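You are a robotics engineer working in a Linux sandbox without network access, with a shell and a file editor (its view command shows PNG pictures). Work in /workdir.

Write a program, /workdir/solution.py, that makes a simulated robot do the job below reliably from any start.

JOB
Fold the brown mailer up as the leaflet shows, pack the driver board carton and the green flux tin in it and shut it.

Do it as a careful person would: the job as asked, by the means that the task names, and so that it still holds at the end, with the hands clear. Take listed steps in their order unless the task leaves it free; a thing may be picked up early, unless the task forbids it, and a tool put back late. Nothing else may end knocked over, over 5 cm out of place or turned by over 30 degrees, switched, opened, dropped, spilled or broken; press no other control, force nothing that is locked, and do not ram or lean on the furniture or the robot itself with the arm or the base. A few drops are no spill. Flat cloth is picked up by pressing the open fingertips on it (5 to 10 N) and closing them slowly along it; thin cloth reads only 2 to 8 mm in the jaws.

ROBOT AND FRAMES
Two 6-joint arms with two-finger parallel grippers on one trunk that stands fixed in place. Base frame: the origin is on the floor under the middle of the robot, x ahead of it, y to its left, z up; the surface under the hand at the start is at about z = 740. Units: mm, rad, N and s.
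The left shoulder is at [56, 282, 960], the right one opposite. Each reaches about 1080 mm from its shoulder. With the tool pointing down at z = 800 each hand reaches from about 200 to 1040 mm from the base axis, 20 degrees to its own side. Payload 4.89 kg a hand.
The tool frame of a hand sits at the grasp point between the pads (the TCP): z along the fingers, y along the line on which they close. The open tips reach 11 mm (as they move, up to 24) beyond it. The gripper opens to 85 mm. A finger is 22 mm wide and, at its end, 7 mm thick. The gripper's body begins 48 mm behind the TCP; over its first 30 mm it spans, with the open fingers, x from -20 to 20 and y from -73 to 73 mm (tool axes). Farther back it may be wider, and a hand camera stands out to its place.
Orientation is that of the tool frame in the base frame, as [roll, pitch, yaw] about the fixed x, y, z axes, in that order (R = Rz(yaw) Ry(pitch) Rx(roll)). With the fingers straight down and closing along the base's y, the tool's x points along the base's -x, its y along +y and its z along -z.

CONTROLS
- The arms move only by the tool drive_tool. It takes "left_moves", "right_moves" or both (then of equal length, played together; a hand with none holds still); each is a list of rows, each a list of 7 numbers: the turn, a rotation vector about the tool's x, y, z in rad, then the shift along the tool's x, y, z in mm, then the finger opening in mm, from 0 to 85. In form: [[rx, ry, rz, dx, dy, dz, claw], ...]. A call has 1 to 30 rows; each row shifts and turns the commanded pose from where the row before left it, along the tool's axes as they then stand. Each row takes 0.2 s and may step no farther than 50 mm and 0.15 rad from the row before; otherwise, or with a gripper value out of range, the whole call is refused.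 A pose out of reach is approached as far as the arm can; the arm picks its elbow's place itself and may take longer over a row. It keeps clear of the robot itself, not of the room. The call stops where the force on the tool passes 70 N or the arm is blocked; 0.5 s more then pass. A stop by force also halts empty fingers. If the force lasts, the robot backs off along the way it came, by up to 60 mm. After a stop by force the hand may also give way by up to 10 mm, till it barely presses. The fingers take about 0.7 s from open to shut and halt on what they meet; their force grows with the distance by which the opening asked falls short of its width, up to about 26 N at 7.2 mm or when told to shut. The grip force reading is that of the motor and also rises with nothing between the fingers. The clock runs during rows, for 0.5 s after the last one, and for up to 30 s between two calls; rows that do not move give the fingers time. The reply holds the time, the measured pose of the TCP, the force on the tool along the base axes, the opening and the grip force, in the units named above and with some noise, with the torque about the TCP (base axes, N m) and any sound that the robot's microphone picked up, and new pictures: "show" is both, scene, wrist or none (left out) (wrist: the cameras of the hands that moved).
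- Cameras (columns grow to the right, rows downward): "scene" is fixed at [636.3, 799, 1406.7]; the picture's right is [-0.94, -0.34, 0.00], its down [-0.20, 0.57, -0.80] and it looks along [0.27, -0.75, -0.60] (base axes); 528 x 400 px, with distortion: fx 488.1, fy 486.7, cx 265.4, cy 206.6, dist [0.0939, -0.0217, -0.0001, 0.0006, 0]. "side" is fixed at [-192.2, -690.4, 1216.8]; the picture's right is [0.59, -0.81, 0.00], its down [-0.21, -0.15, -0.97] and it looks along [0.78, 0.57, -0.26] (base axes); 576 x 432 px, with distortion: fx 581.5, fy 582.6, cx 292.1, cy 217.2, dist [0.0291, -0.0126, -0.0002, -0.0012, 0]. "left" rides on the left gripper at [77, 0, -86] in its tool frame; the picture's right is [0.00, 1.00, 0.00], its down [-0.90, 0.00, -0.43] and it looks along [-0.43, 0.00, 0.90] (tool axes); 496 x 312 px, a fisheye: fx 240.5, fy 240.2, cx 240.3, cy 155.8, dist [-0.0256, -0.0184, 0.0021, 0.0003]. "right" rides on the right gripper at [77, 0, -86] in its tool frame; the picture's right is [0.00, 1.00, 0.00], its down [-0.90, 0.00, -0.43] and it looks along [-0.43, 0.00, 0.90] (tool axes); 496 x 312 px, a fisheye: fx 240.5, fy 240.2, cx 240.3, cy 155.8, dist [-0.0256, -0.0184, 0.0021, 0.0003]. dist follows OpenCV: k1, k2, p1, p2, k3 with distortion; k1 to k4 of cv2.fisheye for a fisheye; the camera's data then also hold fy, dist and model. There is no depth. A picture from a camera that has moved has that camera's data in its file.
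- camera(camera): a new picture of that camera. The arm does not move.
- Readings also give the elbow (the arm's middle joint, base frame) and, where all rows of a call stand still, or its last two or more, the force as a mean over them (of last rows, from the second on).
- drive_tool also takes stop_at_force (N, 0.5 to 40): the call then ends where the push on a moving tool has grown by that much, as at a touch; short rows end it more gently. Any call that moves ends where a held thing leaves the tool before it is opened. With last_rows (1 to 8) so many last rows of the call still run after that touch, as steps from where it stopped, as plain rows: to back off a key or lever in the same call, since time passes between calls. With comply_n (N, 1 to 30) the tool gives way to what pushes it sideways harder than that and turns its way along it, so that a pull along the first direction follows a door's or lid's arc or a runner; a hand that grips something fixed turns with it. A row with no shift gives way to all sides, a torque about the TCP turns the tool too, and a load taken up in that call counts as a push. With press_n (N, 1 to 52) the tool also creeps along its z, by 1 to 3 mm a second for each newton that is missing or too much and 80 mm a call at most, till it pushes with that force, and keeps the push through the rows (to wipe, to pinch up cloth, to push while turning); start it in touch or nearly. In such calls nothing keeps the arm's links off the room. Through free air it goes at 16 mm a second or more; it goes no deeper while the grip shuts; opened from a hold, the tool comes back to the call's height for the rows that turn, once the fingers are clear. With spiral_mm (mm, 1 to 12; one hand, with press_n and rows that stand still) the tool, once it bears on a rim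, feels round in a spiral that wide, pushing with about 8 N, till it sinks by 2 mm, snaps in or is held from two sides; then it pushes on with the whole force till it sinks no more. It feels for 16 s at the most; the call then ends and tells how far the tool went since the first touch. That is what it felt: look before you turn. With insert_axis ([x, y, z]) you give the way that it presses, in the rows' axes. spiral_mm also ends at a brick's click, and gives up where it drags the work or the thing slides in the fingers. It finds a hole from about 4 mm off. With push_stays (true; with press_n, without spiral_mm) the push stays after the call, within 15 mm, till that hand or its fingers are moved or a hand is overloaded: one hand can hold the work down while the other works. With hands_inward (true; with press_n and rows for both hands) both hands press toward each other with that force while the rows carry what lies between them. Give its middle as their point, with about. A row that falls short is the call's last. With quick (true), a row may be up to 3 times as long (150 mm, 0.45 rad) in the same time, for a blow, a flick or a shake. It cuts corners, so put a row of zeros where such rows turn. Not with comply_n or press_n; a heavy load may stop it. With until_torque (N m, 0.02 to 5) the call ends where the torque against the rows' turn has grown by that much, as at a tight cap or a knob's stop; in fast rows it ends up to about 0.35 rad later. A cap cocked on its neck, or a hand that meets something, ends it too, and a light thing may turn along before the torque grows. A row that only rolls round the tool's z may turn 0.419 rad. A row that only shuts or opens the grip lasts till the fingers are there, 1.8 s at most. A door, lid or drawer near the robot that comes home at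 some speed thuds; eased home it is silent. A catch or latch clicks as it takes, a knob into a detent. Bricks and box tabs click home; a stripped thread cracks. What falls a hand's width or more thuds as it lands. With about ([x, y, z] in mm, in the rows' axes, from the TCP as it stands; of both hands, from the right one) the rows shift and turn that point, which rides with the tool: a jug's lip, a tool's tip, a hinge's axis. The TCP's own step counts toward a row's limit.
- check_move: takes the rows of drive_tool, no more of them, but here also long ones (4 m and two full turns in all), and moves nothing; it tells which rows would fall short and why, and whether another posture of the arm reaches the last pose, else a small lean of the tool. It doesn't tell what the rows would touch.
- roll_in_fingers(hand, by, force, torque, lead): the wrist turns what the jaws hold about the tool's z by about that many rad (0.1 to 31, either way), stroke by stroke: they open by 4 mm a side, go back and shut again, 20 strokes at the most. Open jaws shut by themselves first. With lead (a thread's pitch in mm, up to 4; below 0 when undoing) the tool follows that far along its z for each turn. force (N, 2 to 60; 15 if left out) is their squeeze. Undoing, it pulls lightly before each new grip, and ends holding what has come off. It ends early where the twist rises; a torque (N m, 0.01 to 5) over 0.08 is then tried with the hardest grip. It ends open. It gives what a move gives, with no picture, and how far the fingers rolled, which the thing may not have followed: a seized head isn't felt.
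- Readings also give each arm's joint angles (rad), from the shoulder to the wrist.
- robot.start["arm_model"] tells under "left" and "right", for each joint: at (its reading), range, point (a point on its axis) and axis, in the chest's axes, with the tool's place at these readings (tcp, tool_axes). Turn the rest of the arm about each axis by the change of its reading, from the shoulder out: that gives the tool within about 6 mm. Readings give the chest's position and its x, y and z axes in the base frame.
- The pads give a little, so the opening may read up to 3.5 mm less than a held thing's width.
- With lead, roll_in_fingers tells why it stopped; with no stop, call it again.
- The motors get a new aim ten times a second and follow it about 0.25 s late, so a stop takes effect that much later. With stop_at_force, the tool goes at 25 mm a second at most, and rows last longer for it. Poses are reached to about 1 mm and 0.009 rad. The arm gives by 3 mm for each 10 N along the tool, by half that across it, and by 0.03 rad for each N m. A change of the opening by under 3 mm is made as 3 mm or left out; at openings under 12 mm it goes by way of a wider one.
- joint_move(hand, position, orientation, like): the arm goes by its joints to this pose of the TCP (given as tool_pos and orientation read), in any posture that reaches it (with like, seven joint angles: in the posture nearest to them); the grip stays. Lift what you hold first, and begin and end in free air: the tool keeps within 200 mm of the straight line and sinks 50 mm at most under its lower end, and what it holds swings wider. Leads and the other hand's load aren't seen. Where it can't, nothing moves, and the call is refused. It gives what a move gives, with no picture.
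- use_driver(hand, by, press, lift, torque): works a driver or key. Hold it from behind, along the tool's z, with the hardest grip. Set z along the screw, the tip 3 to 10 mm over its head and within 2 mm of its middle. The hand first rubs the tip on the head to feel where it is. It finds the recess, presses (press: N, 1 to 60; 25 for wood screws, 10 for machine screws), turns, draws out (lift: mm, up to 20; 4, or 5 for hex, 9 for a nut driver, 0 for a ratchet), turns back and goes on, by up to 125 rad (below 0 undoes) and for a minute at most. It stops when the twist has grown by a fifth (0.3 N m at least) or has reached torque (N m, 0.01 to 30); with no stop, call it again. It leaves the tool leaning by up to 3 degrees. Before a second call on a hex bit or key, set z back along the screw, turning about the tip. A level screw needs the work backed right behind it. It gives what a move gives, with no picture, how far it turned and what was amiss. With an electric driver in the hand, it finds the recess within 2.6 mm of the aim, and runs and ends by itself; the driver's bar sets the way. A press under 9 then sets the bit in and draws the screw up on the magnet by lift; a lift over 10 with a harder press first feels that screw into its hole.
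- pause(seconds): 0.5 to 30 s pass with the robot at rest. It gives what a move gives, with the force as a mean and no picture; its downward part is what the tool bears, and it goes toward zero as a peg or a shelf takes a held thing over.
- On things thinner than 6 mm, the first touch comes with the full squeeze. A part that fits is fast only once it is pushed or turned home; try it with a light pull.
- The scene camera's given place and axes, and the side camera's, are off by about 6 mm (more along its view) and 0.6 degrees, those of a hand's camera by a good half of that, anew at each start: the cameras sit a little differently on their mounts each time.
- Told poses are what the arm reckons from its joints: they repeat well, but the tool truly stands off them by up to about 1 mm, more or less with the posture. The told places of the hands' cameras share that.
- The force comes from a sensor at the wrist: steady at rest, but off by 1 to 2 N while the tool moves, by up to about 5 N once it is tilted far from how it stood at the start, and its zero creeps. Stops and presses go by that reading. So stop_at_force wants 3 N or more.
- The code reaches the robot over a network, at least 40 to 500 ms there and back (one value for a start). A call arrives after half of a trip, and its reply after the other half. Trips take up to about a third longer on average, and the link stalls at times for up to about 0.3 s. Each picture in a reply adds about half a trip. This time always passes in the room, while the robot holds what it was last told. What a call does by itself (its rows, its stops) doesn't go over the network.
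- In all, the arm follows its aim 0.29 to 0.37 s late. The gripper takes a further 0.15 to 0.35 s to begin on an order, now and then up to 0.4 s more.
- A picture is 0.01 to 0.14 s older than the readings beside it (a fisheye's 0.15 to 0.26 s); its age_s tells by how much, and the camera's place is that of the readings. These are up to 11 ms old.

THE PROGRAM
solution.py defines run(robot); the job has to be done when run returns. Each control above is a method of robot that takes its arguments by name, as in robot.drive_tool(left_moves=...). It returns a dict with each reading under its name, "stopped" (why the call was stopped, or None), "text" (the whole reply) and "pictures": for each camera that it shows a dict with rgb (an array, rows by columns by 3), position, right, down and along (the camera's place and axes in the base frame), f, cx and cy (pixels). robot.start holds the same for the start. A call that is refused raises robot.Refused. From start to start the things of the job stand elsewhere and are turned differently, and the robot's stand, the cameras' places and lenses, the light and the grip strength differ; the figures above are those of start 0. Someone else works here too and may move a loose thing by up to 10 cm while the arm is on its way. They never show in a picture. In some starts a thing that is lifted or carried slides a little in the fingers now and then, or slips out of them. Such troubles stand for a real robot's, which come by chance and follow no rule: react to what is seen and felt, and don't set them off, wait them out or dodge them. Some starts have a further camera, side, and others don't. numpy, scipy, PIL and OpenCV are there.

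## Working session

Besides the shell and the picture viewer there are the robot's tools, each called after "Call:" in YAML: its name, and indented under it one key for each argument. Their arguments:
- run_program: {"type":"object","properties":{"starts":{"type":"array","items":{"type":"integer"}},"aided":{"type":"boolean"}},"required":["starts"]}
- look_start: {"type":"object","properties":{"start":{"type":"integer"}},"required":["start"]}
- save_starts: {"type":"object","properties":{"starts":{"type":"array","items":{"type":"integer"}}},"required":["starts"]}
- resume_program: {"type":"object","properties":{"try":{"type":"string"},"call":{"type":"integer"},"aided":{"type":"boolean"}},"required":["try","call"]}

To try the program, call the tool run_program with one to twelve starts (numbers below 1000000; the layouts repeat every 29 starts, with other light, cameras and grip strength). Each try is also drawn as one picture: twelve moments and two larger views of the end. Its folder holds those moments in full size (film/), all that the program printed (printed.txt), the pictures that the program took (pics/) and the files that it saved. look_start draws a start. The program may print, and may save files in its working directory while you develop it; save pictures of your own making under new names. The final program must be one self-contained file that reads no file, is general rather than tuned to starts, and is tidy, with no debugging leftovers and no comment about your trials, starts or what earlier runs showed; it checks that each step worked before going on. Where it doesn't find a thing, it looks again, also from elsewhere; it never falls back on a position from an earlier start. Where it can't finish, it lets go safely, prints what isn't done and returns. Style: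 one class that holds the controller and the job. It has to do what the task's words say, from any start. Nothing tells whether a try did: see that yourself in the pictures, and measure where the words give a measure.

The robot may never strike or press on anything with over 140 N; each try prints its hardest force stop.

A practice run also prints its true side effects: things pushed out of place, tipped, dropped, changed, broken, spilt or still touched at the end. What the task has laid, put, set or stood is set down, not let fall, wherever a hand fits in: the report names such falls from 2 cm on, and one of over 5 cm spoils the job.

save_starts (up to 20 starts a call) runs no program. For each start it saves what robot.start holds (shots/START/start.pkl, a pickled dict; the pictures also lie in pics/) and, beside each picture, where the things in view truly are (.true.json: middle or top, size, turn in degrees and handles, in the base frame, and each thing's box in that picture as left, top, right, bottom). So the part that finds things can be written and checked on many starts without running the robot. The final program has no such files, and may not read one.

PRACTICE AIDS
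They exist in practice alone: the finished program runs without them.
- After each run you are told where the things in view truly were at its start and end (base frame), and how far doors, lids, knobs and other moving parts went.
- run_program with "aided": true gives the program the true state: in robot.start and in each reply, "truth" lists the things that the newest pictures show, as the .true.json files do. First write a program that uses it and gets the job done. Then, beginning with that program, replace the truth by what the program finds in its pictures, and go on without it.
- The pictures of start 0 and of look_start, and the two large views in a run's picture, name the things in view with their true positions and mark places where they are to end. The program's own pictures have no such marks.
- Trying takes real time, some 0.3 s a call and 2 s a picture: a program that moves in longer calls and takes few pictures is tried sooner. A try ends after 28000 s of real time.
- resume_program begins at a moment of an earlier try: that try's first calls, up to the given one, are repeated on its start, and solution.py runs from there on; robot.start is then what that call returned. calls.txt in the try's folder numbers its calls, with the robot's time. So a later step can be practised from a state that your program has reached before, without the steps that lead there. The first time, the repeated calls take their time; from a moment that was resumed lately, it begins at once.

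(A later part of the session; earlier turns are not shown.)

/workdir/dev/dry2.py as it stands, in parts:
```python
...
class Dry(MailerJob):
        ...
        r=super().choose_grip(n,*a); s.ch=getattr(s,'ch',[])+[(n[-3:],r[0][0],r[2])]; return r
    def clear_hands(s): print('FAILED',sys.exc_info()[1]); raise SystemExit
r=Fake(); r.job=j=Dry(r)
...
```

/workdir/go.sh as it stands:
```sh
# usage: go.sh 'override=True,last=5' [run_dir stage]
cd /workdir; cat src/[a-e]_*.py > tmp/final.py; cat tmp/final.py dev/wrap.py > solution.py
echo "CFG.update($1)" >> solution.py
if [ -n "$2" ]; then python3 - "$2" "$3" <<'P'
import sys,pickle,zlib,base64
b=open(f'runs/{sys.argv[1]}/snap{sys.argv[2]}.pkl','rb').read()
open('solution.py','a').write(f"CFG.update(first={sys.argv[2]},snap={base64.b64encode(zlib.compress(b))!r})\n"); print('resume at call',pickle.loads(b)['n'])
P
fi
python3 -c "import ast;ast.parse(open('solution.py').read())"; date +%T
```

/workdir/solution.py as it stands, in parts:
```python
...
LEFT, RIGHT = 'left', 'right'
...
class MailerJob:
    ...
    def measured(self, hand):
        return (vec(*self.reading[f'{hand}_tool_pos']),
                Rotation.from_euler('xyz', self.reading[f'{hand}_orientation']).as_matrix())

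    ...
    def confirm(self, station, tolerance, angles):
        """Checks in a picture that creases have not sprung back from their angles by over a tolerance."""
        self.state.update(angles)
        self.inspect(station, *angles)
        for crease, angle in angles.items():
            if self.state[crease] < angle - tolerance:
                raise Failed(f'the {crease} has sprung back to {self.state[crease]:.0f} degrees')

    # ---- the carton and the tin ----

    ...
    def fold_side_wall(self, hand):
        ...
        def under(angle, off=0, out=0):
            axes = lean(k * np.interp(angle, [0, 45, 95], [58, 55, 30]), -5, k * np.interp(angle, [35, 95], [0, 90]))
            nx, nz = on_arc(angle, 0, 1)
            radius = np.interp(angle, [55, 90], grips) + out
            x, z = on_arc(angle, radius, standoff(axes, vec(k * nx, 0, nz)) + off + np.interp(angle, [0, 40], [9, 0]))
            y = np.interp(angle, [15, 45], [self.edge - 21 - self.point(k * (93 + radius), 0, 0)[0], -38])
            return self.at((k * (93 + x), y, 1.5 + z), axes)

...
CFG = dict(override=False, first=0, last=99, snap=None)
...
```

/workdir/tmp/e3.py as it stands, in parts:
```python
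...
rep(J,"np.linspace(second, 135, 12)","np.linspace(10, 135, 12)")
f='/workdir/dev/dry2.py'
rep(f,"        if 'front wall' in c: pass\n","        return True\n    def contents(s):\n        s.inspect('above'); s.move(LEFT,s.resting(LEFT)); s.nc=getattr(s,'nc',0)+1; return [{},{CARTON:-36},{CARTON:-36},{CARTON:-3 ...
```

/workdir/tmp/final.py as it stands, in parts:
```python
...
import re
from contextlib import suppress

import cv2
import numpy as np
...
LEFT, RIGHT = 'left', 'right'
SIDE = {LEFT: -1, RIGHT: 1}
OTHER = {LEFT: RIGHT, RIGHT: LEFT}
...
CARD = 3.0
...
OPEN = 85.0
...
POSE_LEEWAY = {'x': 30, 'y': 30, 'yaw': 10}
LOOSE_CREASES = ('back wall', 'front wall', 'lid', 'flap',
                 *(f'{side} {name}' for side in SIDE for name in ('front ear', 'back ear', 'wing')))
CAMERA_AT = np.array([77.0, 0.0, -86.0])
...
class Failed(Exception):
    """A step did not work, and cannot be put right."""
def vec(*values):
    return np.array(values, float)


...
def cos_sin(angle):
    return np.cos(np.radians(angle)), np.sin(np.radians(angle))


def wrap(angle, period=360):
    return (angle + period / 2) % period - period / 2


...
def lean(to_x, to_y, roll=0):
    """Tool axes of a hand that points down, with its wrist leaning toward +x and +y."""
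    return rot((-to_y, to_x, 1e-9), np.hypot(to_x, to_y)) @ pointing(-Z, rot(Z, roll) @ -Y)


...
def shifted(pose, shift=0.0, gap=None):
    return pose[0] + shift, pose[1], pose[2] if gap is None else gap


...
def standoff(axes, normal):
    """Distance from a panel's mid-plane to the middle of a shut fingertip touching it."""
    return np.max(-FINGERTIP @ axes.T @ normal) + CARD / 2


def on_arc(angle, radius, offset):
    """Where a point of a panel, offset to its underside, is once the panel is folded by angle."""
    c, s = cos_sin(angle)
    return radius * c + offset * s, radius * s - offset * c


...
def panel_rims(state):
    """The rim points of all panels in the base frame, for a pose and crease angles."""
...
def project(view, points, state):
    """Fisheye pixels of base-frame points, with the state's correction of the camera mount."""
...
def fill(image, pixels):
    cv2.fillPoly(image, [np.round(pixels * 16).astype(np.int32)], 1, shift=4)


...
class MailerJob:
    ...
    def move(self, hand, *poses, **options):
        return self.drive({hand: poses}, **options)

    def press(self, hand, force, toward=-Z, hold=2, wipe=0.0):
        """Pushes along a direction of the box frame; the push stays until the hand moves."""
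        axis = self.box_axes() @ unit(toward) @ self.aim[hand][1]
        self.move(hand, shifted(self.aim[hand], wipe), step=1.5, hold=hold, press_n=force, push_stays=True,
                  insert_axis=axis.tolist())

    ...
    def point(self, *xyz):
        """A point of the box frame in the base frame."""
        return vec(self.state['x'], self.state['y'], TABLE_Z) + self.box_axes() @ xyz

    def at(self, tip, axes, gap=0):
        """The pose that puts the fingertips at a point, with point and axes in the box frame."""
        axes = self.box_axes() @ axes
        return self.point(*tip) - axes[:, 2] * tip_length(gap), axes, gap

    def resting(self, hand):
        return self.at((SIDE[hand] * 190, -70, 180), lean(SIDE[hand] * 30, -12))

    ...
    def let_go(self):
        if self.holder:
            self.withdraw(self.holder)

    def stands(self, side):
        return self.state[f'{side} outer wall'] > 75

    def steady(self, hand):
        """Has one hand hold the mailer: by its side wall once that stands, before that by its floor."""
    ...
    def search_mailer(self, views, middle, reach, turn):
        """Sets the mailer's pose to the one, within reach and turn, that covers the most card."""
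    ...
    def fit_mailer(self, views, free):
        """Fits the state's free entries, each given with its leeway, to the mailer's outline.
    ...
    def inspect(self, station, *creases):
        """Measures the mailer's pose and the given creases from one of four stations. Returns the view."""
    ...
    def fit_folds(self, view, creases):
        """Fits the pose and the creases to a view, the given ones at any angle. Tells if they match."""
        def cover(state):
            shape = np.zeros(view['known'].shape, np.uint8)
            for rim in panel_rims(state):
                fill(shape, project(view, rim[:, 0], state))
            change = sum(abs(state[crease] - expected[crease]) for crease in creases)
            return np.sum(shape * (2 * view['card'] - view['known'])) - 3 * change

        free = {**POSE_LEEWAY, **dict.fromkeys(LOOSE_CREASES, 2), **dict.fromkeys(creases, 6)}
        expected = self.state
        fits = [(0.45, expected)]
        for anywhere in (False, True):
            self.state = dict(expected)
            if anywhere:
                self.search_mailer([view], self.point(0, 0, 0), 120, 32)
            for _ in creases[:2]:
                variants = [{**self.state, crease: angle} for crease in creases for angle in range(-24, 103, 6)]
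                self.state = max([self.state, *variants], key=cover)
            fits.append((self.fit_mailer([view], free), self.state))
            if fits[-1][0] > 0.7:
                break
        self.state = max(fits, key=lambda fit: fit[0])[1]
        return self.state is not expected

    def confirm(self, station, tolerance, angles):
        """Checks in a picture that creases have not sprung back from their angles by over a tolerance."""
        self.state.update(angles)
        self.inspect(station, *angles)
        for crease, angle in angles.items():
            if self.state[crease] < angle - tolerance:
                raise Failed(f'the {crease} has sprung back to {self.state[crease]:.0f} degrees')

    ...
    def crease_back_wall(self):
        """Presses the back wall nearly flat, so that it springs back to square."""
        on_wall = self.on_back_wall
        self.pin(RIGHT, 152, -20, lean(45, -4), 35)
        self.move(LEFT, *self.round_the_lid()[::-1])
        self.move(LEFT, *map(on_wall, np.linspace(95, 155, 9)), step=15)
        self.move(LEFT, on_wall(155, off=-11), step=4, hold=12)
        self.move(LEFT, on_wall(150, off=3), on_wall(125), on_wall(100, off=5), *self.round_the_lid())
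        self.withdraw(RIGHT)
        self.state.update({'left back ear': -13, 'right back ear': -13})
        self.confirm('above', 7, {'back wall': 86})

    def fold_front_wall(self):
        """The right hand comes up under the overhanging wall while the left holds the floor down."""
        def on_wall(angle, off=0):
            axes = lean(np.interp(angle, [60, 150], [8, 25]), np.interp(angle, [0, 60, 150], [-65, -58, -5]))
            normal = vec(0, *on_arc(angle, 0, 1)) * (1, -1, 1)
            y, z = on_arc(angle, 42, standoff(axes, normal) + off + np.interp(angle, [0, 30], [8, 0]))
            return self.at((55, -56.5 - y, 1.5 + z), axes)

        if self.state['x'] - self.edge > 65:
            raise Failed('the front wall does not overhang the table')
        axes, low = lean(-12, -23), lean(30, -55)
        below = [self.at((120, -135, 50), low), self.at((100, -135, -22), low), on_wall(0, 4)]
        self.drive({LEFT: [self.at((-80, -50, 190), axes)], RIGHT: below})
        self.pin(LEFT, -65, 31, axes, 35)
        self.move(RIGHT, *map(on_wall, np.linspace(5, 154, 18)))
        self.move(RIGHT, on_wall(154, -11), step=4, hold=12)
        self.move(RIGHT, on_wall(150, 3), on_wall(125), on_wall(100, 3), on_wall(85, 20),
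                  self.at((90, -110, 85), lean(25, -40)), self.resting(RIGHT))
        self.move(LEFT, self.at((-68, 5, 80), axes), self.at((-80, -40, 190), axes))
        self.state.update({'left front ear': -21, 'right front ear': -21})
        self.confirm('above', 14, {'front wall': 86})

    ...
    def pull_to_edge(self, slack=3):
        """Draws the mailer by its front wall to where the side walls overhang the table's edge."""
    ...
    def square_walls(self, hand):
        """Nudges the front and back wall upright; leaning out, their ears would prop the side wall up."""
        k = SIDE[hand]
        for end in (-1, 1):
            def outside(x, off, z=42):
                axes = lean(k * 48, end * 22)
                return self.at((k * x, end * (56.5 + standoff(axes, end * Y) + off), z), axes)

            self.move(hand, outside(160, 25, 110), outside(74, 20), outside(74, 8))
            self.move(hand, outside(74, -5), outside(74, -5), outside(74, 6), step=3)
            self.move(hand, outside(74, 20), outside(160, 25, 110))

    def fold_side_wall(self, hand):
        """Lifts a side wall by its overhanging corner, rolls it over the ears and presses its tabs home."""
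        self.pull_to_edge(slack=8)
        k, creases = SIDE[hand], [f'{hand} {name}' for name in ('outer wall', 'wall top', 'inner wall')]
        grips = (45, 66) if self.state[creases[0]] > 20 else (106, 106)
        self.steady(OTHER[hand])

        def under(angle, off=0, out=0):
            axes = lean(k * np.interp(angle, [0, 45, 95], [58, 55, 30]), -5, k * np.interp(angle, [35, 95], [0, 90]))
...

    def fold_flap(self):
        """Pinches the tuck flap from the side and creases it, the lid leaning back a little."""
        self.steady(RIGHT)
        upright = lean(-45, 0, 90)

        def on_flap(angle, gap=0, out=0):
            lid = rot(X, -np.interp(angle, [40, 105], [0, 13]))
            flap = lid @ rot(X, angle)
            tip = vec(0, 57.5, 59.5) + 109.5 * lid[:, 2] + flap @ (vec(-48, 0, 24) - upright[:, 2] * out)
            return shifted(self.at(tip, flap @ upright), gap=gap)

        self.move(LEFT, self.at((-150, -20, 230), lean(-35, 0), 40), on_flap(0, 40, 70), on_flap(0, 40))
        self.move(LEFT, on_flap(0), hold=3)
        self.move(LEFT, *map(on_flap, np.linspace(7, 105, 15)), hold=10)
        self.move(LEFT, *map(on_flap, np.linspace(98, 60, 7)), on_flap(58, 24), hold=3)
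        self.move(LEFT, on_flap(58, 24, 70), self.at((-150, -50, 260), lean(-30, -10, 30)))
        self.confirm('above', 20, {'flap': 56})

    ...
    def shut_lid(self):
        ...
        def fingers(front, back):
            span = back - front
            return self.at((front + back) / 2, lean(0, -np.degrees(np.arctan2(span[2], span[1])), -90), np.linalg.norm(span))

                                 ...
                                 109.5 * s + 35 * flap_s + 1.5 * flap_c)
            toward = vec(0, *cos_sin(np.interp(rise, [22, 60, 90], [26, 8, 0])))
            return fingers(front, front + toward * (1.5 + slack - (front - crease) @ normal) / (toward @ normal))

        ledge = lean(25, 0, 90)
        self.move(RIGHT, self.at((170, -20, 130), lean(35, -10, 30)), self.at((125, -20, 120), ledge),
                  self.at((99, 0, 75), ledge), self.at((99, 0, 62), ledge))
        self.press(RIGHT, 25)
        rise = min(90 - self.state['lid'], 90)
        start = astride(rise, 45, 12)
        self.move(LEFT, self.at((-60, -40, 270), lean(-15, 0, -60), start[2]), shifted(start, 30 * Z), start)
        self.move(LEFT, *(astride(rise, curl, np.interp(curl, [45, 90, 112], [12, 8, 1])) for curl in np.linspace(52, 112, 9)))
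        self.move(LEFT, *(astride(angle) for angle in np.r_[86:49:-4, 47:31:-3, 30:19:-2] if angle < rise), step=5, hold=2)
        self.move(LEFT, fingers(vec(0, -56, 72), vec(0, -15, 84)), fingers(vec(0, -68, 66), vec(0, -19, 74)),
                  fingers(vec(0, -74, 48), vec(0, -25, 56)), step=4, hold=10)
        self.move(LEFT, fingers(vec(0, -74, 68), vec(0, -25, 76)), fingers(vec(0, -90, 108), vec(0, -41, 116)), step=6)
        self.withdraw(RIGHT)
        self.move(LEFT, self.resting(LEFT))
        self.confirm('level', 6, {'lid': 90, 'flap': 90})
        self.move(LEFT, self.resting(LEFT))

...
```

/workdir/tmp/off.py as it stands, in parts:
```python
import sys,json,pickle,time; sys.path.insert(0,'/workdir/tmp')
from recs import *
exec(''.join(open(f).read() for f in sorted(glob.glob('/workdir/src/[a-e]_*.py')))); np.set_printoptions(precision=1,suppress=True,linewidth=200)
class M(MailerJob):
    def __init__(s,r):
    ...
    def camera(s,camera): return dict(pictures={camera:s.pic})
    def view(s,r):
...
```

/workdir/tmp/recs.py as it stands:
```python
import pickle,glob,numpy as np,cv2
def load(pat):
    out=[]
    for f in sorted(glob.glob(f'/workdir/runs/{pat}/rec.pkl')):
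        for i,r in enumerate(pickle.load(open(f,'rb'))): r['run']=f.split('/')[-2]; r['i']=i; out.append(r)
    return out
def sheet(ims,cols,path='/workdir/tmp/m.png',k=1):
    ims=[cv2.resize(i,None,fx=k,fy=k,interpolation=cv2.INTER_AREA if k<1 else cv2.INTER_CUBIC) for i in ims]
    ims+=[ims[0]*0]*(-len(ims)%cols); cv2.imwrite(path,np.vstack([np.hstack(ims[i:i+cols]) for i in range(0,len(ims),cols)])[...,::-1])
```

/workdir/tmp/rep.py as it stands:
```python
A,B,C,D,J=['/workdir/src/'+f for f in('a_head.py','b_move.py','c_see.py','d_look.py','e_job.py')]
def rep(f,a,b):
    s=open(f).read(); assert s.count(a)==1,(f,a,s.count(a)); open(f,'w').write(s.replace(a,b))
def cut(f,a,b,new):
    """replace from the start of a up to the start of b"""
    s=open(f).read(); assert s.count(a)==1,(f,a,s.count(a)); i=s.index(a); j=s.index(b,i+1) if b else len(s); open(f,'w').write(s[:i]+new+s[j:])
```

View /workdir/tmp/m.png

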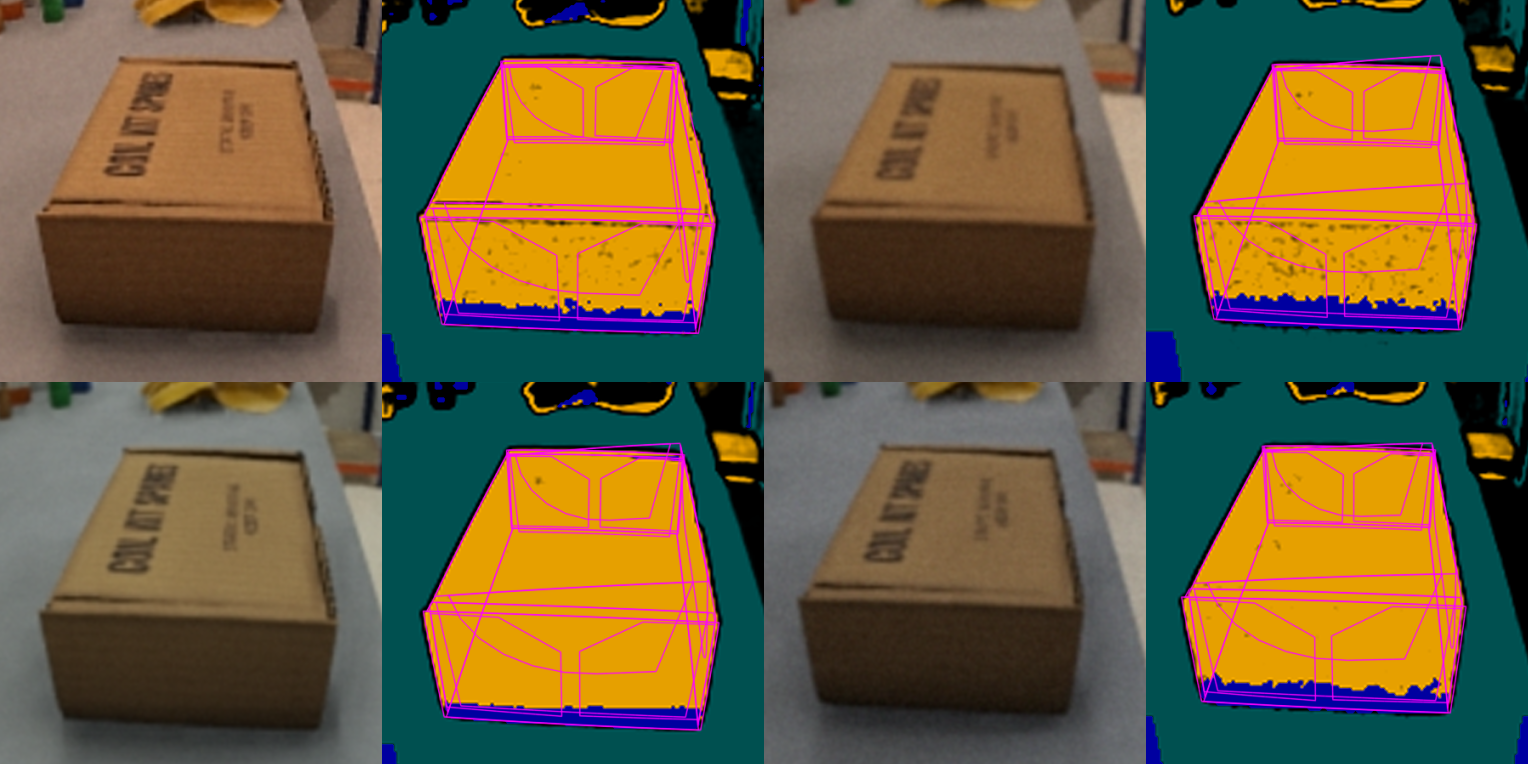

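```bash
cd /workdir/tmp && grep -ho "click.*" ../runs/045_*/log.txt | sort | uniq -c; cat > e4.py <<'E'
from rep import *
rep(D,'''            change = sum(abs(state[crease] - expected[crease]) for crease in creases)
            return np.sum(shape * (2''','''            change = sum(abs(state[crease] - expected[crease]) for crease in creases)
            return np.sum(cv2.dilate(shape, None) * (2''')
rep(D,"            for _ in creases[:2]:\n","            self.fit_mailer([view], POSE_LEEWAY)\n            for _ in creases[:2]:\n")
rep(A,"('front ear', 'back ear', 'wing')))","('front ear', 'back ear', 'inner wall', 'wing')))")
rep(J,"on_wall(155, off=-11), step=4, hold=12)","on_wall(155, off=-11), step=4, hold=26)")
rep(J,"on_wall(154, -11), step=4, hold=12)","on_wall(154, -11), step=4, hold=26)")
rep(J,"self.confirm('above', 7, {'back wall': 86})","self.confirm('above', 5, {'back wall': 88})")
rep(J,"self.confirm('above', 14, {'front wall': 86})","self.confirm('above', 14, {'front wall': 88})")
rep(J,"outside(74, -5), outside(74, -5), outside(74, 6), step=3)","outside(74, -4), outside(74, -4), outside(74, 6), step=3)")
cut(J,'    def fold_side_wall','    def fold_flap','''    def on_side_wall(self, hand, x, z, outward=5, y=-20):
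        k = SIDE[hand]
        return self.at((k * x, y, z), lean(k * outward, -3, k * 90))

    def off_the_table(self, hand, x):
        """The y at which a finger under a side wall clears the table's edge."""
        return self.edge - 21 - self.point(SIDE[hand] * x, 0, 0)[0]

    def roll_side_wall(self, hand):
        """Lifts a flat side wall by its overhanging corner, rolls it over the ears and rubs its tabs into their slots."""
        k, on_wall = SIDE[hand], partial(self.on_side_wall, hand)

        def under(angle, off=0, radius=106):
            axes = lean(k * np.interp(angle, [0, 45, 95], [58, 55, 30]), -5, k * np.interp(angle, [35, 95], [0, 90]))
            nx, nz = on_arc(angle, 0, 1)
            x, z = on_arc(angle, radius, standoff(axes, vec(k * nx, 0, nz)) + off + np.interp(angle, [0, 40], [9, 0]))
            y = np.interp(angle, [15, 45], [self.off_the_table(hand, 93 + radius), -38])
            return self.at((k * (93 + x), y, 1.5 + z), axes)

        def over(angle):
            outward = np.interp(angle, [0, 90, 140], [30, 15, 0])
            nx, nz = on_arc(90 + angle, 0, 1)
            x, z = on_arc(90 + angle, np.interp(angle, [0, 60, 120], [48, 44, 53]),
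                          standoff(lean(outward, -3, 90), vec(nx, 0, nz)))
            return on_wall(np.interp(angle, [0, 90, 180], [93, 89, 86.1]) + x, 59.7 + z, outward,
                           np.interp(angle, [0, 120], [-36, -20]))

        beside = under(0, 5, 146)
        self.move(hand, shifted(beside, 90 * Z), beside)
        self.move(hand, under(0, 5), *map(under, np.linspace(0, 90, 12)), step=20)
        self.move(hand, *map(over, np.linspace(10, 135, 12)), on_wall(47, 18, -14, -12), on_wall(55, 10, -14, -8), step=15)
        if not self.stands(OTHER[hand]):
            self.press(OTHER[hand], 45)
        self.move(hand, on_wall(76, 16, -14, -8), step=4)
        self.press(hand, 22, (k, 0, 0.2), hold=8)
        self.press(hand, 20, k * X, hold=8, wipe=-10 * Z)
        self.move(hand, on_wall(40, 25, -14, -8))

    def pinch_side_wall(self, hand):
        """Takes a side wall that has sprung half open between the fingers, and folds it down again."""
        k = SIDE[hand]

        def astride(outside, tilt, gap, y=-10):
            """The outer finger's tip at outside (x, z), and the wrist tilted outward."""
            c, s = cos_sin(tilt)
            x, z = vec(*outside) + gap / 2 * vec(-c, s)
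            return self.at((k * x, y, z), lean(k * tilt, -5), gap)

        def lifting(angle, radius=35):
            x, z = on_arc(angle, radius, CARD / 2)
            return astride((93 + x, 1.5 + z), np.interp(angle, [40, 90], [55, 38]), np.interp(angle, [60, 90], [OPEN, 68]),
                           np.interp(angle, [30, 60], [self.off_the_table(hand, 130), -10]))

        def curling(angle):
            c, s = cos_sin(angle)
            outside = vec(94, np.interp(angle, [0, 45, 85], [36, 30, 22]))
            span = vec(86 - 42 * c - 1.5 * s, 59.7 - 42 * s + 1.5 * c + 7 * c) - outside
            return astride(outside, max(0, np.degrees(np.arctan2(span[1], -span[0]))), np.linalg.norm(span))

        beside = lifting(0, 85)
        self.move(hand, shifted(beside, 110 * Z), beside)
        self.move(hand, *map(lifting, np.linspace(0, 90, 13)), step=12)
        self.move(hand, *map(curling, np.linspace(0, 80, 12)), astride((94.5, 26), 0, 10), step=6)
        self.move(hand, shifted(self.aim[hand], gap=0), hold=3)
        self.move(hand, shifted(self.aim[hand], -12 * Z), step=2, hold=2)
        self.move(hand, shifted(self.aim[hand], gap=40), hold=3)
        self.move(hand, shifted(self.aim[hand], 70 * Z))

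    def fold_side_wall(self, hand):
        """Folds a double side wall and presses on its top until the tabs click home."""
        self.pull_to_edge(slack=8)
        k, on_wall = SIDE[hand], partial(self.on_side_wall, hand)
        creases = [f'{hand} {name}' for name in ('outer wall', 'wall top', 'inner wall')]
        fold = self.pinch_side_wall if self.state[creases[2]] > 25 else self.roll_side_wall
        self.steady(OTHER[hand])
        if not self.stands(OTHER[hand]):
            self.square_walls(hand)
        self.state.update(zip(creases, (32, 32, 64)))
        fold(hand)
        self.move(hand, on_wall(55, 75, y=-8), on_wall(80, 72, y=-6), on_wall(80, 64, y=-6), step=20)
        self.press(hand, 28, hold=8)
        self.move(hand, on_wall(80, 105, y=-6))
        self.move(hand, self.at((k * 130, -30, 140), lean(k * 20, -5, k * 45)), self.resting(hand))
        if 'click' not in self.heard:
            raise Failed(f'the tabs of the {hand} wall did not click home')
        self.heard = ''
        self.state.update(zip(creases, (90, 93, 87)))
        self.state.update(dict.fromkeys(['front wall', 'back wall', f'{hand} front ear', f'{hand} back ear'], 89))
        if not self.stands(OTHER[hand]):
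            self.let_go()
        self.inspect('above')

''')
rep(A,"from contextlib import suppress\n","from contextlib import suppress\nfrom functools import partial\n")
rep(J,'''        rise = min(90 - self.state['lid'], 90)
        start = astride(rise, 45, 12)
        self.move(LEFT, self.at((-60, -40, 270), lean(-15, 0, -60), start[2]), shifted(start, 30 * Z), start)
        self.move(LEFT, *(astride(rise, curl, np.interp(curl, [45, 90, 112], [12, 8, 1])) for curl in np.linspace(52, 112, 9)))
        self.move(LEFT, *(astride(angle) for angle in np.r_[86:49:-4, 47:31:-3, 30:19:-2] if angle < rise), step=5, hold=2)
        self.move(LEFT, fingers(vec(0, -56, 72), vec(0, -15, 84)), fingers''','''        rise, tucked = 90 - self.state['lid'], fingers(vec(0, -56, 72), vec(0, -15, 84))
        start = astride(rise, 45, 12) if rise > 20 else shifted(tucked, 30 * Z)
        self.move(LEFT, self.at((-60, -40, 270), lean(-15, 0, -60), start[2]), shifted(start, 30 * Z), start)
        if rise > 20:
            self.move(LEFT, *(astride(rise, curl, np.interp(curl, [45, 90, 112], [12, 8, 1]))
                              for curl in np.linspace(52, 112, 9)))
            self.move(LEFT, *(astride(angle) for angle in np.r_[86:49:-4, 47:31:-3, 30:19:-2] if angle < rise),
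                      step=5, hold=2)
        self.move(LEFT, tucked, fingers''')
E
python3 e4.py; cat > i7.py <<'E'
from off import *
for r in load('045_*')+load('044_*'):
    if r['tag']=='shut_lid' and 'confirm' in r['by']:
        m=M(r); v=m.view(r); ok=m.fit_folds(v,['lid','flap']); print(r['run'],ok,[round(float(m.state[k]),1) for k in('lid','flap','back wall')],[r['true'][k] for k in('lid','flap','back wall')])
    if r['tag']=='fold_side_wall_right' and 'attempt' in r['by'][3:4]:
        m=M(r); v=m.view(r); m.state.update({'right outer wall':32,'right wall top':32,'right inner wall':64}); ok=m.fit_folds(v,LOOSE_CREASES); K=('right outer wall','right wall top','right inner wall','x','y','yaw'); print(r['run'],ok,[round(m.state[k]) for k in K],[r['true'][k] for k in K])
r=[r for r in load('045_start5') if r['tag']=='pull_to_edge'][0]
m=M(r); v=m.view(r); m.state.update({'right outer wall':32,'right wall top':32,'right inner wall':64}); ok=m.fit_folds(v,LOOSE_CREASES); print('flat',ok,[round(m.state[k]) for k in K],[r['true'][k] for k in K])
E
python3 i7.py
```

```text
     12 click home')
     14 click, click 
045_start1 True [90.0, 90.0, 90.3] [90.2, 89.4, 91.3]
045_start10 True [84.3, 89.8, 91.3] [90.6, 89.0, 91.2]
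045_start11 True [83.7, 89.5, 91.0] [91.1, 88.5, 91.3]
045_start11 True [87.7, 89.2, 89.7] [91.5, 88.0, 90.8]
045_start12 True [32, 32, 62, 662, 189, -90] [40.1, 31.4, 53.3, 662.0, 186.0, -90.0]
045_start12 True [32, 32, 21, 661, 188, -91] [15.1, 20.9, 49.0, 663.0, 187.0, -90.0]
045_start12 True [32, 32, 12, 661, 189, -92] [14.4, 18.5, 42.9, 663.0, 188.0, -91.0]
045_start2 True [87.5, 90.0, 90.2] [91.0, 88.6, 91.3]
045_start4 True [82.9, 89.6, 90.8] [91.0, 88.6, 91.3]
045_start5 True [32, 32, 63, 610, 189, -90] [40.2, 29.5, 53.5, 611.0, 188.0, -89.0]
045_start5 True [32, 32, 37, 611, 188, -90] [24.1, 24.9, 52.1, 612.0, 189.0, -90.0]
045_start5 True [32, 32, 27, 610, 190, -92] [15.8, 24.5, 52.0, 612.0, 191.0, -91.0]
045_start6 True [32, 32, 63, 609, 189, -90] [40.0, 31.8, 52.7, 611.0, 186.0, -90.0]
045_start6 True [32, 32, 27, 601, 188, -91] [18.8, 22.7, 50.7, 612.0, 187.0, -90.0]
045_start6 True [32, 32, 16, 608, 189, -93] [14.7, 18.6, 46.6, 611.0, 189.0, -92.0]
045_start7 True [82.6, 89.0, 90.9] [90.6, 88.9, 91.3]
045_start7 True [88.3, 90.0, 89.3] [91.5, 88.0, 90.4]
045_start8 True [90.0, 90.0, 90.7] [91.1, 88.5, 91.3]
045_start8 True [90.0, 90.0, 89.8] [91.5, 88.0, 90.8]
flat True [32, 32, 1, 608, 185, -90] [0.1, -1.1, 1.1, 609.0, 187.0, -90.0]
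```

```bash
cd /workdir/tmp && cat > i8.py <<'E'
from off import *
ims=[]
for n in (7,10):
    r=[r for r in load(f'045_start{n}') if r['tag']=='shut_lid'][0]
    m=M(r); v=m.view(r); print(m.fit_mailer([v],POSE_LEEWAY)); o=[]
    for a in range(66,103,3):
        shape = np.zeros(v['known'].shape, np.uint8); st={**m.state,'lid':a}
        for rim in panel_rims(st): fill(shape, project(v, rim[:, 0], st))
        o.append((a,int(np.sum(cv2.dilate(shape, None) * (2 * v['card'] - v['known'])))))
    print(o)
    print(m.fit_mailer([v],{**POSE_LEEWAY,**dict.fromkeys(LOOSE_CREASES,2),'lid':6,'flap':6}),m.state['lid'])
E
python3 i8.py
```

```text
0.7109004739336493
[(66, 6684), (69, 6882), (72, 7091), (75, 7222), (78, 7343), (81, 7468), (84, 7579), (87, 7678), (90, 7719), (93, 7719), (96, 7719), (99, 7719), (102, 7719)]
0.8333333333333334 82.64100239096459
0.7391304347826086
[(66, 6927), (69, 7057), (72, 7263), (75, 7402), (78, 7528), (81, 7649), (84, 7758), (87, 7871), (90, 7888), (93, 7888), (96, 7888), (99, 7888), (102, 7888)]
0.8884758364312267 84.29144419896063
```

```bash
cd /workdir/tmp && cat > e5.py <<'E'
from rep import *
cut(D,"        free = {**POSE_LEEWAY, **dict.fromkeys(LOOSE","        self.state = max(fits",'''        expected = self.state
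        fits = [(0.45, expected)]
        for anywhere in (False, True):
            self.state = dict(expected)
            if anywhere:
                self.search_mailer([view], self.point(0, 0, 0), 120, 32)
            for free in (POSE_LEEWAY, {**POSE_LEEWAY, **dict.fromkeys(LOOSE_CREASES, 2.5)}, POSE_LEEWAY):
                share = self.fit_mailer([view], free)
                variants = [{**self.state, crease: angle} for crease in creases for angle in range(-24, 103, 6)]
                self.state = max([self.state, *variants], key=cover)
            fits.append((share, self.state))
            if share > 0.65:
                break
''')
rep(J,"(32, 32, 64)","(39, 32, 53)")
E
python3 e5.py; sed -i "s/:32,'right wall top':32,'right inner wall':64/:39,'right wall top':32,'right inner wall':53/" i7.py; python3 i7.py; cat > i9.py <<'E'
from off import *
import collections
CR={'raise_back_wall':['back wall'],'crease_back_wall':['back wall'],'fold_front_wall':['front wall'],'fold_ears_right':['right front ear','right back ear'],'fold_ears_left':['left front ear','left back ear'],'fold_flap':['flap'],'fold_wing_left':['left wing'],'fold_wing_right':['right wing'],'shut_lid':['lid']}
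S=collections.defaultdict(list)
class M2(M):
    def fit_mailer(s,*a): s.sh=super().fit_mailer(*a); return s.sh
for pat in sys.argv[1:]:
  for r in load(pat):
    if 'inspect' not in r['by'] or r['by'][3]=='attempt': continue
    m=M2(r); v=m.view(r); t=r['true']; c=CR.get(r['tag'],[]); m.fit_folds(v,c); s=m.state
    S[r['tag']].append([s['x']-t['x'],s['y']-t['y'],wrap(s['yaw']-t['yaw']),m.sh*100,s[c[0]]-t[c[0]] if c else 0])
for k,a in S.items(): a=np.array(a); print(k.ljust(22),len(a),a.mean(0),a.min(0),a.max(0))
E
python3 i9.py '045_*'
```

```text
045_start1 True [90.0, 90.0, 90.3] [90.2, 89.4, 91.3]
045_start10 True [90.0, 90.0, 90.9] [90.6, 89.0, 91.2]
045_start11 True [90.0, 90.0, 90.8] [91.1, 88.5, 91.3]
045_start11 True [90.0, 90.0, 89.6] [91.5, 88.0, 90.8]
045_start12 True [39, 32, 53, 662, 187, -90] [40.1, 31.4, 53.3, 662.0, 186.0, -90.0]
045_start12 True [39, 32, 9, 660, 190, -91] [15.1, 20.9, 49.0, 663.0, 187.0, -90.0]
045_start12 True [39, 32, 4, 662, 189, -92] [14.4, 18.5, 42.9, 663.0, 188.0, -91.0]
045_start2 True [90.0, 90.0, 90.1] [91.0, 88.6, 91.3]
045_start4 True [90.0, 90.0, 90.7] [91.0, 88.6, 91.3]
045_start5 True [39, 32, 53, 610, 187, -89] [40.2, 29.5, 53.5, 611.0, 188.0, -89.0]
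045_start5 True [39, 32, 27, 610, 188, -90] [24.1, 24.9, 52.1, 612.0, 189.0, -90.0]
045_start5 True [39, 32, 18, 611, 189, -91] [15.8, 24.5, 52.0, 612.0, 191.0, -91.0]
045_start6 True [39, 32, 54, 609, 186, -90] [40.0, 31.8, 52.7, 611.0, 186.0, -90.0]
045_start6 True [39, 32, 18, 601, 188, -91] [18.8, 22.7, 50.7, 612.0, 187.0, -90.0]
045_start6 True [39, 32, 8, 608, 189, -93] [14.7, 18.6, 46.6, 611.0, 189.0, -92.0]
045_start7 True [90.0, 90.0, 90.7] [90.6, 88.9, 91.3]
045_start7 True [90.0, 90.0, 89.2] [91.5, 88.0, 90.4]
045_start8 True [90.0, 90.0, 90.7] [91.1, 88.5, 91.3]
045_start8 True [90.0, 90.0, 89.8] [91.5, 88.0, 90.8]
flat True [39, 32, 0, 608, 185, -90] [0.1, -1.1, 1.1, 609.0, 187.0, -90.0]
raise_back_wall        10 [-1.  -0.2 -0.  90.4 -0.1] [-2.1 -1.3 -0.4 84.9 -0.5] [ 0.1  1.   0.5 94.2  0.3]
crease_back_wall       10 [-0.9 -0.6 -0.2 90.2 -0.1] [-2.2 -1.9 -0.6 85.  -0.6] [ 0.8  0.5  0.2 94.5  0.5]
fold_front_wall        10 [-0.9 -0.7 -0.2 83.1  7.4] [-2.2 -2.1 -0.5 77.2 -0.7] [ 0.4  0.5  0.5 86.8 19.4]
pull_to_edge           11 [-1.3 -0.3 -0.2 83.   0. ] [-3.1 -1.8 -0.7 79.1  0. ] [ 0.2  0.8  0.3 90.1  0. ]
fold_ears_right        10 [-0.1 -0.1 -0.2 91.1 -0.7] [-1.7 -1.6 -0.6 85.4 -2. ] [ 1.4  2.1  0.2 96.1  0.1]
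fold_side_wall_right   7 [-1.1 -1.2 -0.2 83.3  0. ] [-2.1 -1.8 -0.7 80.9  0. ] [ 0.1 -0.8  0.1 87.5  0. ]
fold_ears_left         7 [-0.2 -0.9 -0.  96.8 -2.1] [-0.9 -2.2 -0.6 95.  -2.8] [ 0.4  0.4  0.4 99.4 -1.2]
fold_side_wall_left    7 [-1.3  1.4 -0.5 83.1  0. ] [-2.4  0.5 -1.1 78.2  0. ] [-0.1  1.9 -0.  88.   0. ]
fold_flap              7 [-1.6  1.  -0.3 86.3  0.4] [-2.7  0.  -1.  82.2  0. ] [-0.8  1.4  0.1 88.8  1. ]
fold_wing_left         7 [ 0.  -0.8 -0.2 81.5  2.3] [-0.6 -1.6 -0.6 73.9  1.4] [ 0.7  0.1  0.4 86.3  4. ]
fold_wing_right        7 [-0.1 -0.7 -0.1 92.4  0.3] [-1.2 -3.  -0.6 86.2 -1.2] [ 1.2  2.   0.4 95.8  2.3]
pack_carton            14 [-1.2  0.1  0.1 90.5  0. ] [-2.4 -1.  -0.4 87.   0. ] [-0.6  1.2  0.5 92.7  0. ]
pack_tin               15 [-1.4 -0.   0.  90.6  0. ] [-2.7 -1.9 -0.5 87.5  0. ] [-0.5  1.8  0.6 93.9  0. ]
shut_lid               10 [-0.7  0.1  0.4 94.  -1. ] [-2.  -0.9 -0.1 87.9 -1.5] [ 0.7  1.7  1.  97.4 -0.2]
```

```bash
cd /workdir/tmp && cat > e6.py <<'E'
from rep import *
rep(D,"""has sprung back to {self.state[crease]:.0f} degrees')
""","""has sprung back to {self.state[crease]:.0f} degrees')
            self.state[crease] = min(self.state[crease], angle)
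""")
f='/workdir/dev/dry2.py'
rep(f,"    def clear_hands(s): print","""    def fold_side_wall(s,h):
        import os
        if os.environ.get('SPRUNG'): s.state[h+' inner wall']=53
        super().fold_side_wall(h)
    def clear_hands(s): print""")
E
python3 e6.py; cd ..; ./go.sh 'exp=1,tol=0.5' 045_start5 7; SPRUNG=1 python3 dev/dry2.py 5 pinch_side; cat >> solution.py <<'E'
def exp(s):
    s.i=7; s.reading=s.robot.start; s.holder=None; s.off_aim=set()
    s.aim={h:(*s.measured(h),0) for h in SIDE}
    s.state.update({'right outer wall':39,'right wall top':32,'right inner wall':53})
    CFG['tol']=3
    s.fold_side_wall(RIGHT)
E
```

```text
resume at call 90
17:57:15
    pinch_side_wall:1064 r (2.9, 'pad/riw', '7/7') 
    pinch_side_wall:1065 r (-1.5, 'pad/row', '11/17') 
    pinch_side_wall:1066 r (-1.5, 'pad/rfe', '1/13') 
    pinch_side_wall:1067 r (-1.3, 'rest/riw', '1/4') 
    pinch_side_wall:1068 r (-1.5, 'rest/riw', '1/8') 
    pinch_side_wall:1069 r (-1.5, 'pad/row', '1/4') 
    pinch_side_wall:1070 r (-1.5, 'pad/riw', '2/2') 
    pinch_side_wall:1064 l (3.0, 'pad/liw', '7/7') 
    pinch_side_wall:1065 l (-1.5, 'pad/low', '11/17') 
    pinch_side_wall:1066 l (-1.5, 'rest/liw', '1/13') 
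    pinch_side_wall:1067 l (-1.5, 'rest/liw', '1/4') 
    pinch_side_wall:1068 l (-1.5, 'rest/liw', '1/8') 
    pinch_side_wall:1069 l (-1.4, 'pad/low', '1/4') 
    pinch_side_wall:1070 l (-1.4, 'pad/liw', '1/2') 
The mailer is folded, packed and shut.
5 dry 182 calls 501 s [('ton', 'r', 22.0), ('ton', 'r', 22.0), ('tin', 'r', 22.0), ('tin', 'r', 22.0)]
```

```bash
cd /workdir/tmp && cat > e7.py <<'E'
from rep import *
cut(J,"        def astride(outside, tilt, gap, y=-10)","        def curling",'''        def astride(outside, tilt, gap):
            """The outer finger's tip at outside (x, z), and the wrist tilted outward."""
            c, s = cos_sin(tilt)
            x, z = vec(*outside) + gap / 2 * vec(-c, s)
            return self.at((k * x, -10, z), lean(k * tilt, -5), gap)

        def lifting(angle):
            return astride(vec(93, 1.5) + on_arc(angle, 35, CARD / 2), np.interp(angle, [40, 90], [62, 38]),
                           np.interp(angle, [60, 90], [OPEN, 68]))

''')
rep(J,'''        beside = lifting(0, 85)
        self.move(hand, shifted(beside, 110 * Z), beside)
        self.move(hand, *map(lifting, np.linspace(0, 90, 13)), step=12)
''','''        self.move(hand, astride((195, 110), 62, OPEN), astride((195, 16), 62, OPEN))
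        self.move(hand, *map(lifting, np.linspace(26, 90, 11)), step=12)
''')
cut(J,"    def off_the_table","    def roll_side_wall","")
rep(J,"self.off_the_table(hand, 93 + radius)","self.edge - 21 - self.point(k * (93 + radius), 0, 0)[0]")
E
python3 e7.py; cd ..; ./go.sh 'exp=1,tol=0.5' 045_start5 7; SPRUNG=1 python3 dev/dry2.py 5 pinch_side | head -3; cat >> solution.py <<'E'
def exp(s):
    s.i=7; s.reading=s.robot.start; s.holder=None; s.off_aim=set()
    s.aim={h:(*s.measured(h),0) for h in SIDE}
    s.state.update({'right outer wall':39,'right wall top':32,'right inner wall':53})
    CFG['tol']=3
    s.fold_side_wall(RIGHT)
E
```

```text
resume at call 90
17:57:47
    pinch_side_wall:1059 r (-1.5, 'pad/riw', '4/16') 
    pinch_side_wall:1060 r (-1.5, 'pad/rfe', '1/13') 
    pinch_side_wall:1061 r (-1.3, 'rest/riw', '1/4') 
```

Call:
resume_program:
  try: "045_start5"
  call: 115
  aided: true

```text
start 5: the program crashed; ended at 342 s after 19 calls; force stops 0; side effects: mailer is still touched; picture: runs/047_start5/film.png
truly, at the start (base frame, mm): brown mailer middle [707.0, 183.0, 741.0], turned -65.0 degrees; driver board carton middle [731.0, -139.0, 748.0], turned 86.0 degrees; brown mailer inside top [710.0, 184.0, 743.0], turned -65.0 degrees; green flux tin middle [947.0, -32.0, 748.0], turned 142.0 degrees; brown mailer left front ear middle [582.0, 252.0, 741.0], turned to -0.0 degrees (shut 90.0, open 0.0); brown mailer left inner wall middle [629.0, 352.0, 741.0], turned to 0.0 degrees (shut 90.0, open 0.0); brown mailer left wall top middle [642.0, 323.0, 741.0], turned to 0.0 degrees (shut 90.0, open 0.0); brown mailer left outer wall middle [656.0, 294.0, 741.0], turned to -0.0 degrees (shut 90.0, open 0.0); duster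 middle [699.0, -276.0, 757.0], its own corners [[765.0, -186.0, 741.0], [799.0, -281.0, 746.0], [630.0, -288.0, 749.0], [645.0, -199.0, 741.0]], 25% lying open; brown mailer front wall middle [629.0, 147.0, 741.0], turned to 0.0 degrees (shut 90.0, open 0.0); brown mailer left back ear middle [735.0, 322.0, 741.0], turned to 0.0 degrees (shut 90.0, open 0.0); brown mailer right front ear middle [678.0, 43.0, 741.0], turned to -0.0 degrees (shut 90.0, open 0.0); brown mailer back wall middle [784.0, 218.0, 741.0], turned to -0.0 degrees (shut 90.0, open 0.0); brown mailer left lid wing middle [818.0, 347.0, 741.0], turned to 0.0 degrees (shut 90.0, open 0.0); brown mailer right inner wall middle [784.0, 13.0, 741.0], turned to 0.0 degrees (shut 90.0, open 0.0); brown mailer right wall top middle [771.0, 42.0, 741.0], turned to 0.0 degrees (shut 90.0, open 0.0)
truly, at the end (base frame, mm): brown mailer middle [612.0, 188.0, 741.0], turned -90.0 degrees; driver board carton middle [731.0, -139.0, 748.0], turned 86.0 degrees; brown mailer inside top [616.0, 188.0, 743.0], turned -90.0 degrees; green flux tin middle [947.0, -32.0, 748.0], turned 142.0 degrees; brown mailer front wall middle [551.0, 188.0, 770.0], turned to 82.8 degrees (shut 90.0, open 0.0); brown mailer back wall middle [672.0, 188.0, 770.0], turned to 82.4 degrees (shut 90.0, open 0.0); brown mailer left outer wall middle [611.0, 310.0, 742.0], turned to 0.2 degrees (shut 90.0, open 0.0); brown mailer left front ear middle [546.0, 302.0, 768.0], turned to -13.2 degrees (shut 90.0, open 0.0); brown mailer left back ear middle [676.0, 302.0, 768.0], turned to -11.4 degrees (shut 90.0, open 0.0); brown mailer left wall top middle [611.0, 343.0, 742.0], turned to 0.2 degrees (shut 90.0, open 0.0); brown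 mailer lid middle [682.0, 188.0, 854.0], turned to 0.6 degrees (shut 90.0, open 0.0); brown mailer left lid wing middle [682.0, 291.0, 854.0], turned to 0.0 degrees (shut 90.0, open 0.0); brown mailer right front ear middle [576.0, 95.0, 772.0], turned to 84.2 degrees (shut 90.0, open 0.0); brown mailer left inner wall middle [611.0, 374.0, 742.0], turned to -0.0 degrees (shut 90.0, open 0.0); brown mailer right back ear middle [647.0, 94.0, 772.0], turned to 81.6 degrees (shut 90.0, open 0.0); brown mailer right outer wall middle [612.0, 75.0, 763.0], turned to 47.6 degrees (shut 90.0, open 0.0)
truly, parts that move: brown mailer left front ear turns from 90 (shut) to 0 (open) degrees: -0 at the start, -13.3 to -0 on the way, -13.2 at the end; brown mailer left inner wall turns from 90 (shut) to 0 (open) degrees: 0 at the start, 0 to 0 on the way, -0 at the end; brown mailer left wall top turns from 90 (shut) to 0 (open) degrees: 0 at the start, 0 to 0.3 on the way, 0.2 at the end; brown mailer left outer wall turns from 90 (shut) to 0 (open) degrees: -0 at the start, -0 to 0.3 on the way, 0.2 at the end; brown mailer front wall turns from 90 (shut) to 0 (open) degrees: 0 at the start, 0 to 83.3 on the way, 82.8 at the end; brown mailer left back ear turns from 90 (shut) to 0 (open) degrees: 0 at the start, -11.5 to 0 on the way, -11.4 at the end; brown mailer right front ear turns from 90 (shut) to 0 (open) degrees: -0 at the start, -0 to 89.9 on the way, 84.2 at the end; brown mailer back wall turns from 90 (shut) to 0 (open) degrees: -0 at the start, -0 to 84.8 on the way, 82.4 at the end
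Traceback (most recent call last):
  File "solution.py", line 1313, in run
    try: exp(j) if CFG.get('exp') else j.run()
         ~~~^^^
  File "solution.py", line 1324, in exp
    s.fold_side_wall(RIGHT)
    ~~~~~~~~~~~~~~~~^^^^^^^
  File "solution.py", line 1082, in fold_side_wall
    raise Failed(f'the tabs of the {hand} wall did not click home')
<run_path>.Failed: the tabs of the right wall did not click home
```

```bash
cd /workdir; sed -E 's/ +[0-9]+ [0-9]+s [a-z_]+//; s/ (lfe|lbe|fp|l|lW|rW)=-?[0-9]+//g' runs/047_start5/log.txt | cut -c1-150
```

```text
:353 L(-30 -1 11)g0F(-1 -1 2) RF(1 1 1) box(-2 1 1)0.7 rwt=-1 riw=1  
:354 L(-30 -1 6)g0F(0 -5 25) RF(1 1 0) box(-2 1 1)0.7 rwt=-1 riw=1  
:1000 LF(2 -6 31) R(75 -78 42)g0F(1 1 0) box(-2 1 1)0.7  
:1001 LF(1 -5 31) R(75 -76 42)g0F(2 2 0) box(-2 1 1)0.7 fw=83  
:1002 LF(-0 -5 31) R(160 -96 110)g0F(1 1 -0) box(-2 2 1)0.7 fw=83  
:1000 LF(0 -5 31) R(75 77 42)g0F(1 1 1) box(-2 2 1)0.7 fw=83  
:1001 LF(1 -6 31) R(75 74 42)g0F(1 1 1) box(-2 1 1)-0.3 fw=83 bw=85  
:1002 LF(-0 -5 31) R(161 93 111)g0F(1 0 1) box(-2 1 1)-0.3 fw=83 bw=85  
:1058 LF(1 -5 31) R(175 -11 54)g85F(1 1 0) box(-2 1 1)-0.3 fw=83 bw=85  
:1059 LF(1 -4 31) R(69 -11 58)g68F(3 2 0) box(-2 1 1)-0.3 rfe=88 rbe=88 row=83  
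:1060 LF(1 -4 31) R(87 -11 26)g9F(-6 3 0) box(-2 1 1)-0.3 rfe=90 rbe=90 row=90 rwt=61 riw=119  
:1061 LF(1 -4 31) R(88 -11 26)g9F(-5 2 0) box(-2 1 1)-0.3 rfe=90 rbe=90 row=90 rwt=61 riw=119  
:1062 LF(2 -3 30) R(88 -11 21)g9F(-4 -0 11) box(-2 1 1)-0.3 rfe=90 rbe=90 row=90 rwt=62 riw=118  
:1063 LF(1 -3 30) R(87 -11 23)g40F(-1 -1 1) box(-2 1 1)-0.3 rfe=89 rbe=89 row=88 rwt=54 riw=102  
:1064 LF(1 -3 30) R(90 -11 87)g40F(-0 -1 -0) box(-2 1 1)-0.3 row=52 rwt=38 riw=71  
:1077 LF(1 -3 31) R(81 -7 65)g0F(1 -1 1) box(-2 1 1)-0.3 row=45 rwt=40 riw=79  
:1078 LF(1 -1 29) R(77 -6 63)g0F(-4 -5 27) box(-2 1 1)-0.3 rfe=88 rbe=89 row=49 riw=87  
:1079 LF(1 -2 30) R(83 -6 91)g0F(0 0 -0) box(-2 1 1)-0.3 fw=83 row=48 riw=71  
:1080 LF(0 -3 30) R(190 -69 181)g0F(1 1 0) box(-2 2 1)-0.3 fw=83 row=48 riw=71  
Traceback (most recent call last):
  File "solution.py", line 1313, in run
    try: exp(j) if CFG.get('exp') else j.run()
         ~~~^^^
  File "solution.py", line 1324, in exp
    s.fold_side_wall(RIGHT)
    ~~~~~~~~~~~~~~~~^^^^^^^
  File "solution.py", line 1082, in fold_side_wall
    raise Failed(f'the tabs of the {hand} wall did not click home')
<run_path>.Failed: the tabs of the right wall did not click home
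```

```bash
cd /workdir && ./go.sh 'tol=3' && python3 dev/dry2.py 14
```

```text
18:04:47
The mailer is folded, packed and shut.
14 dry 205 calls 547 s [('ton', 'r', 22.0), ('ton', 'r', 22.0), ('ton', 'r', 22.0), ('tin', 'r', 29), ('tin', 'r', 29), ('tin', 'r', 22.0)]
```

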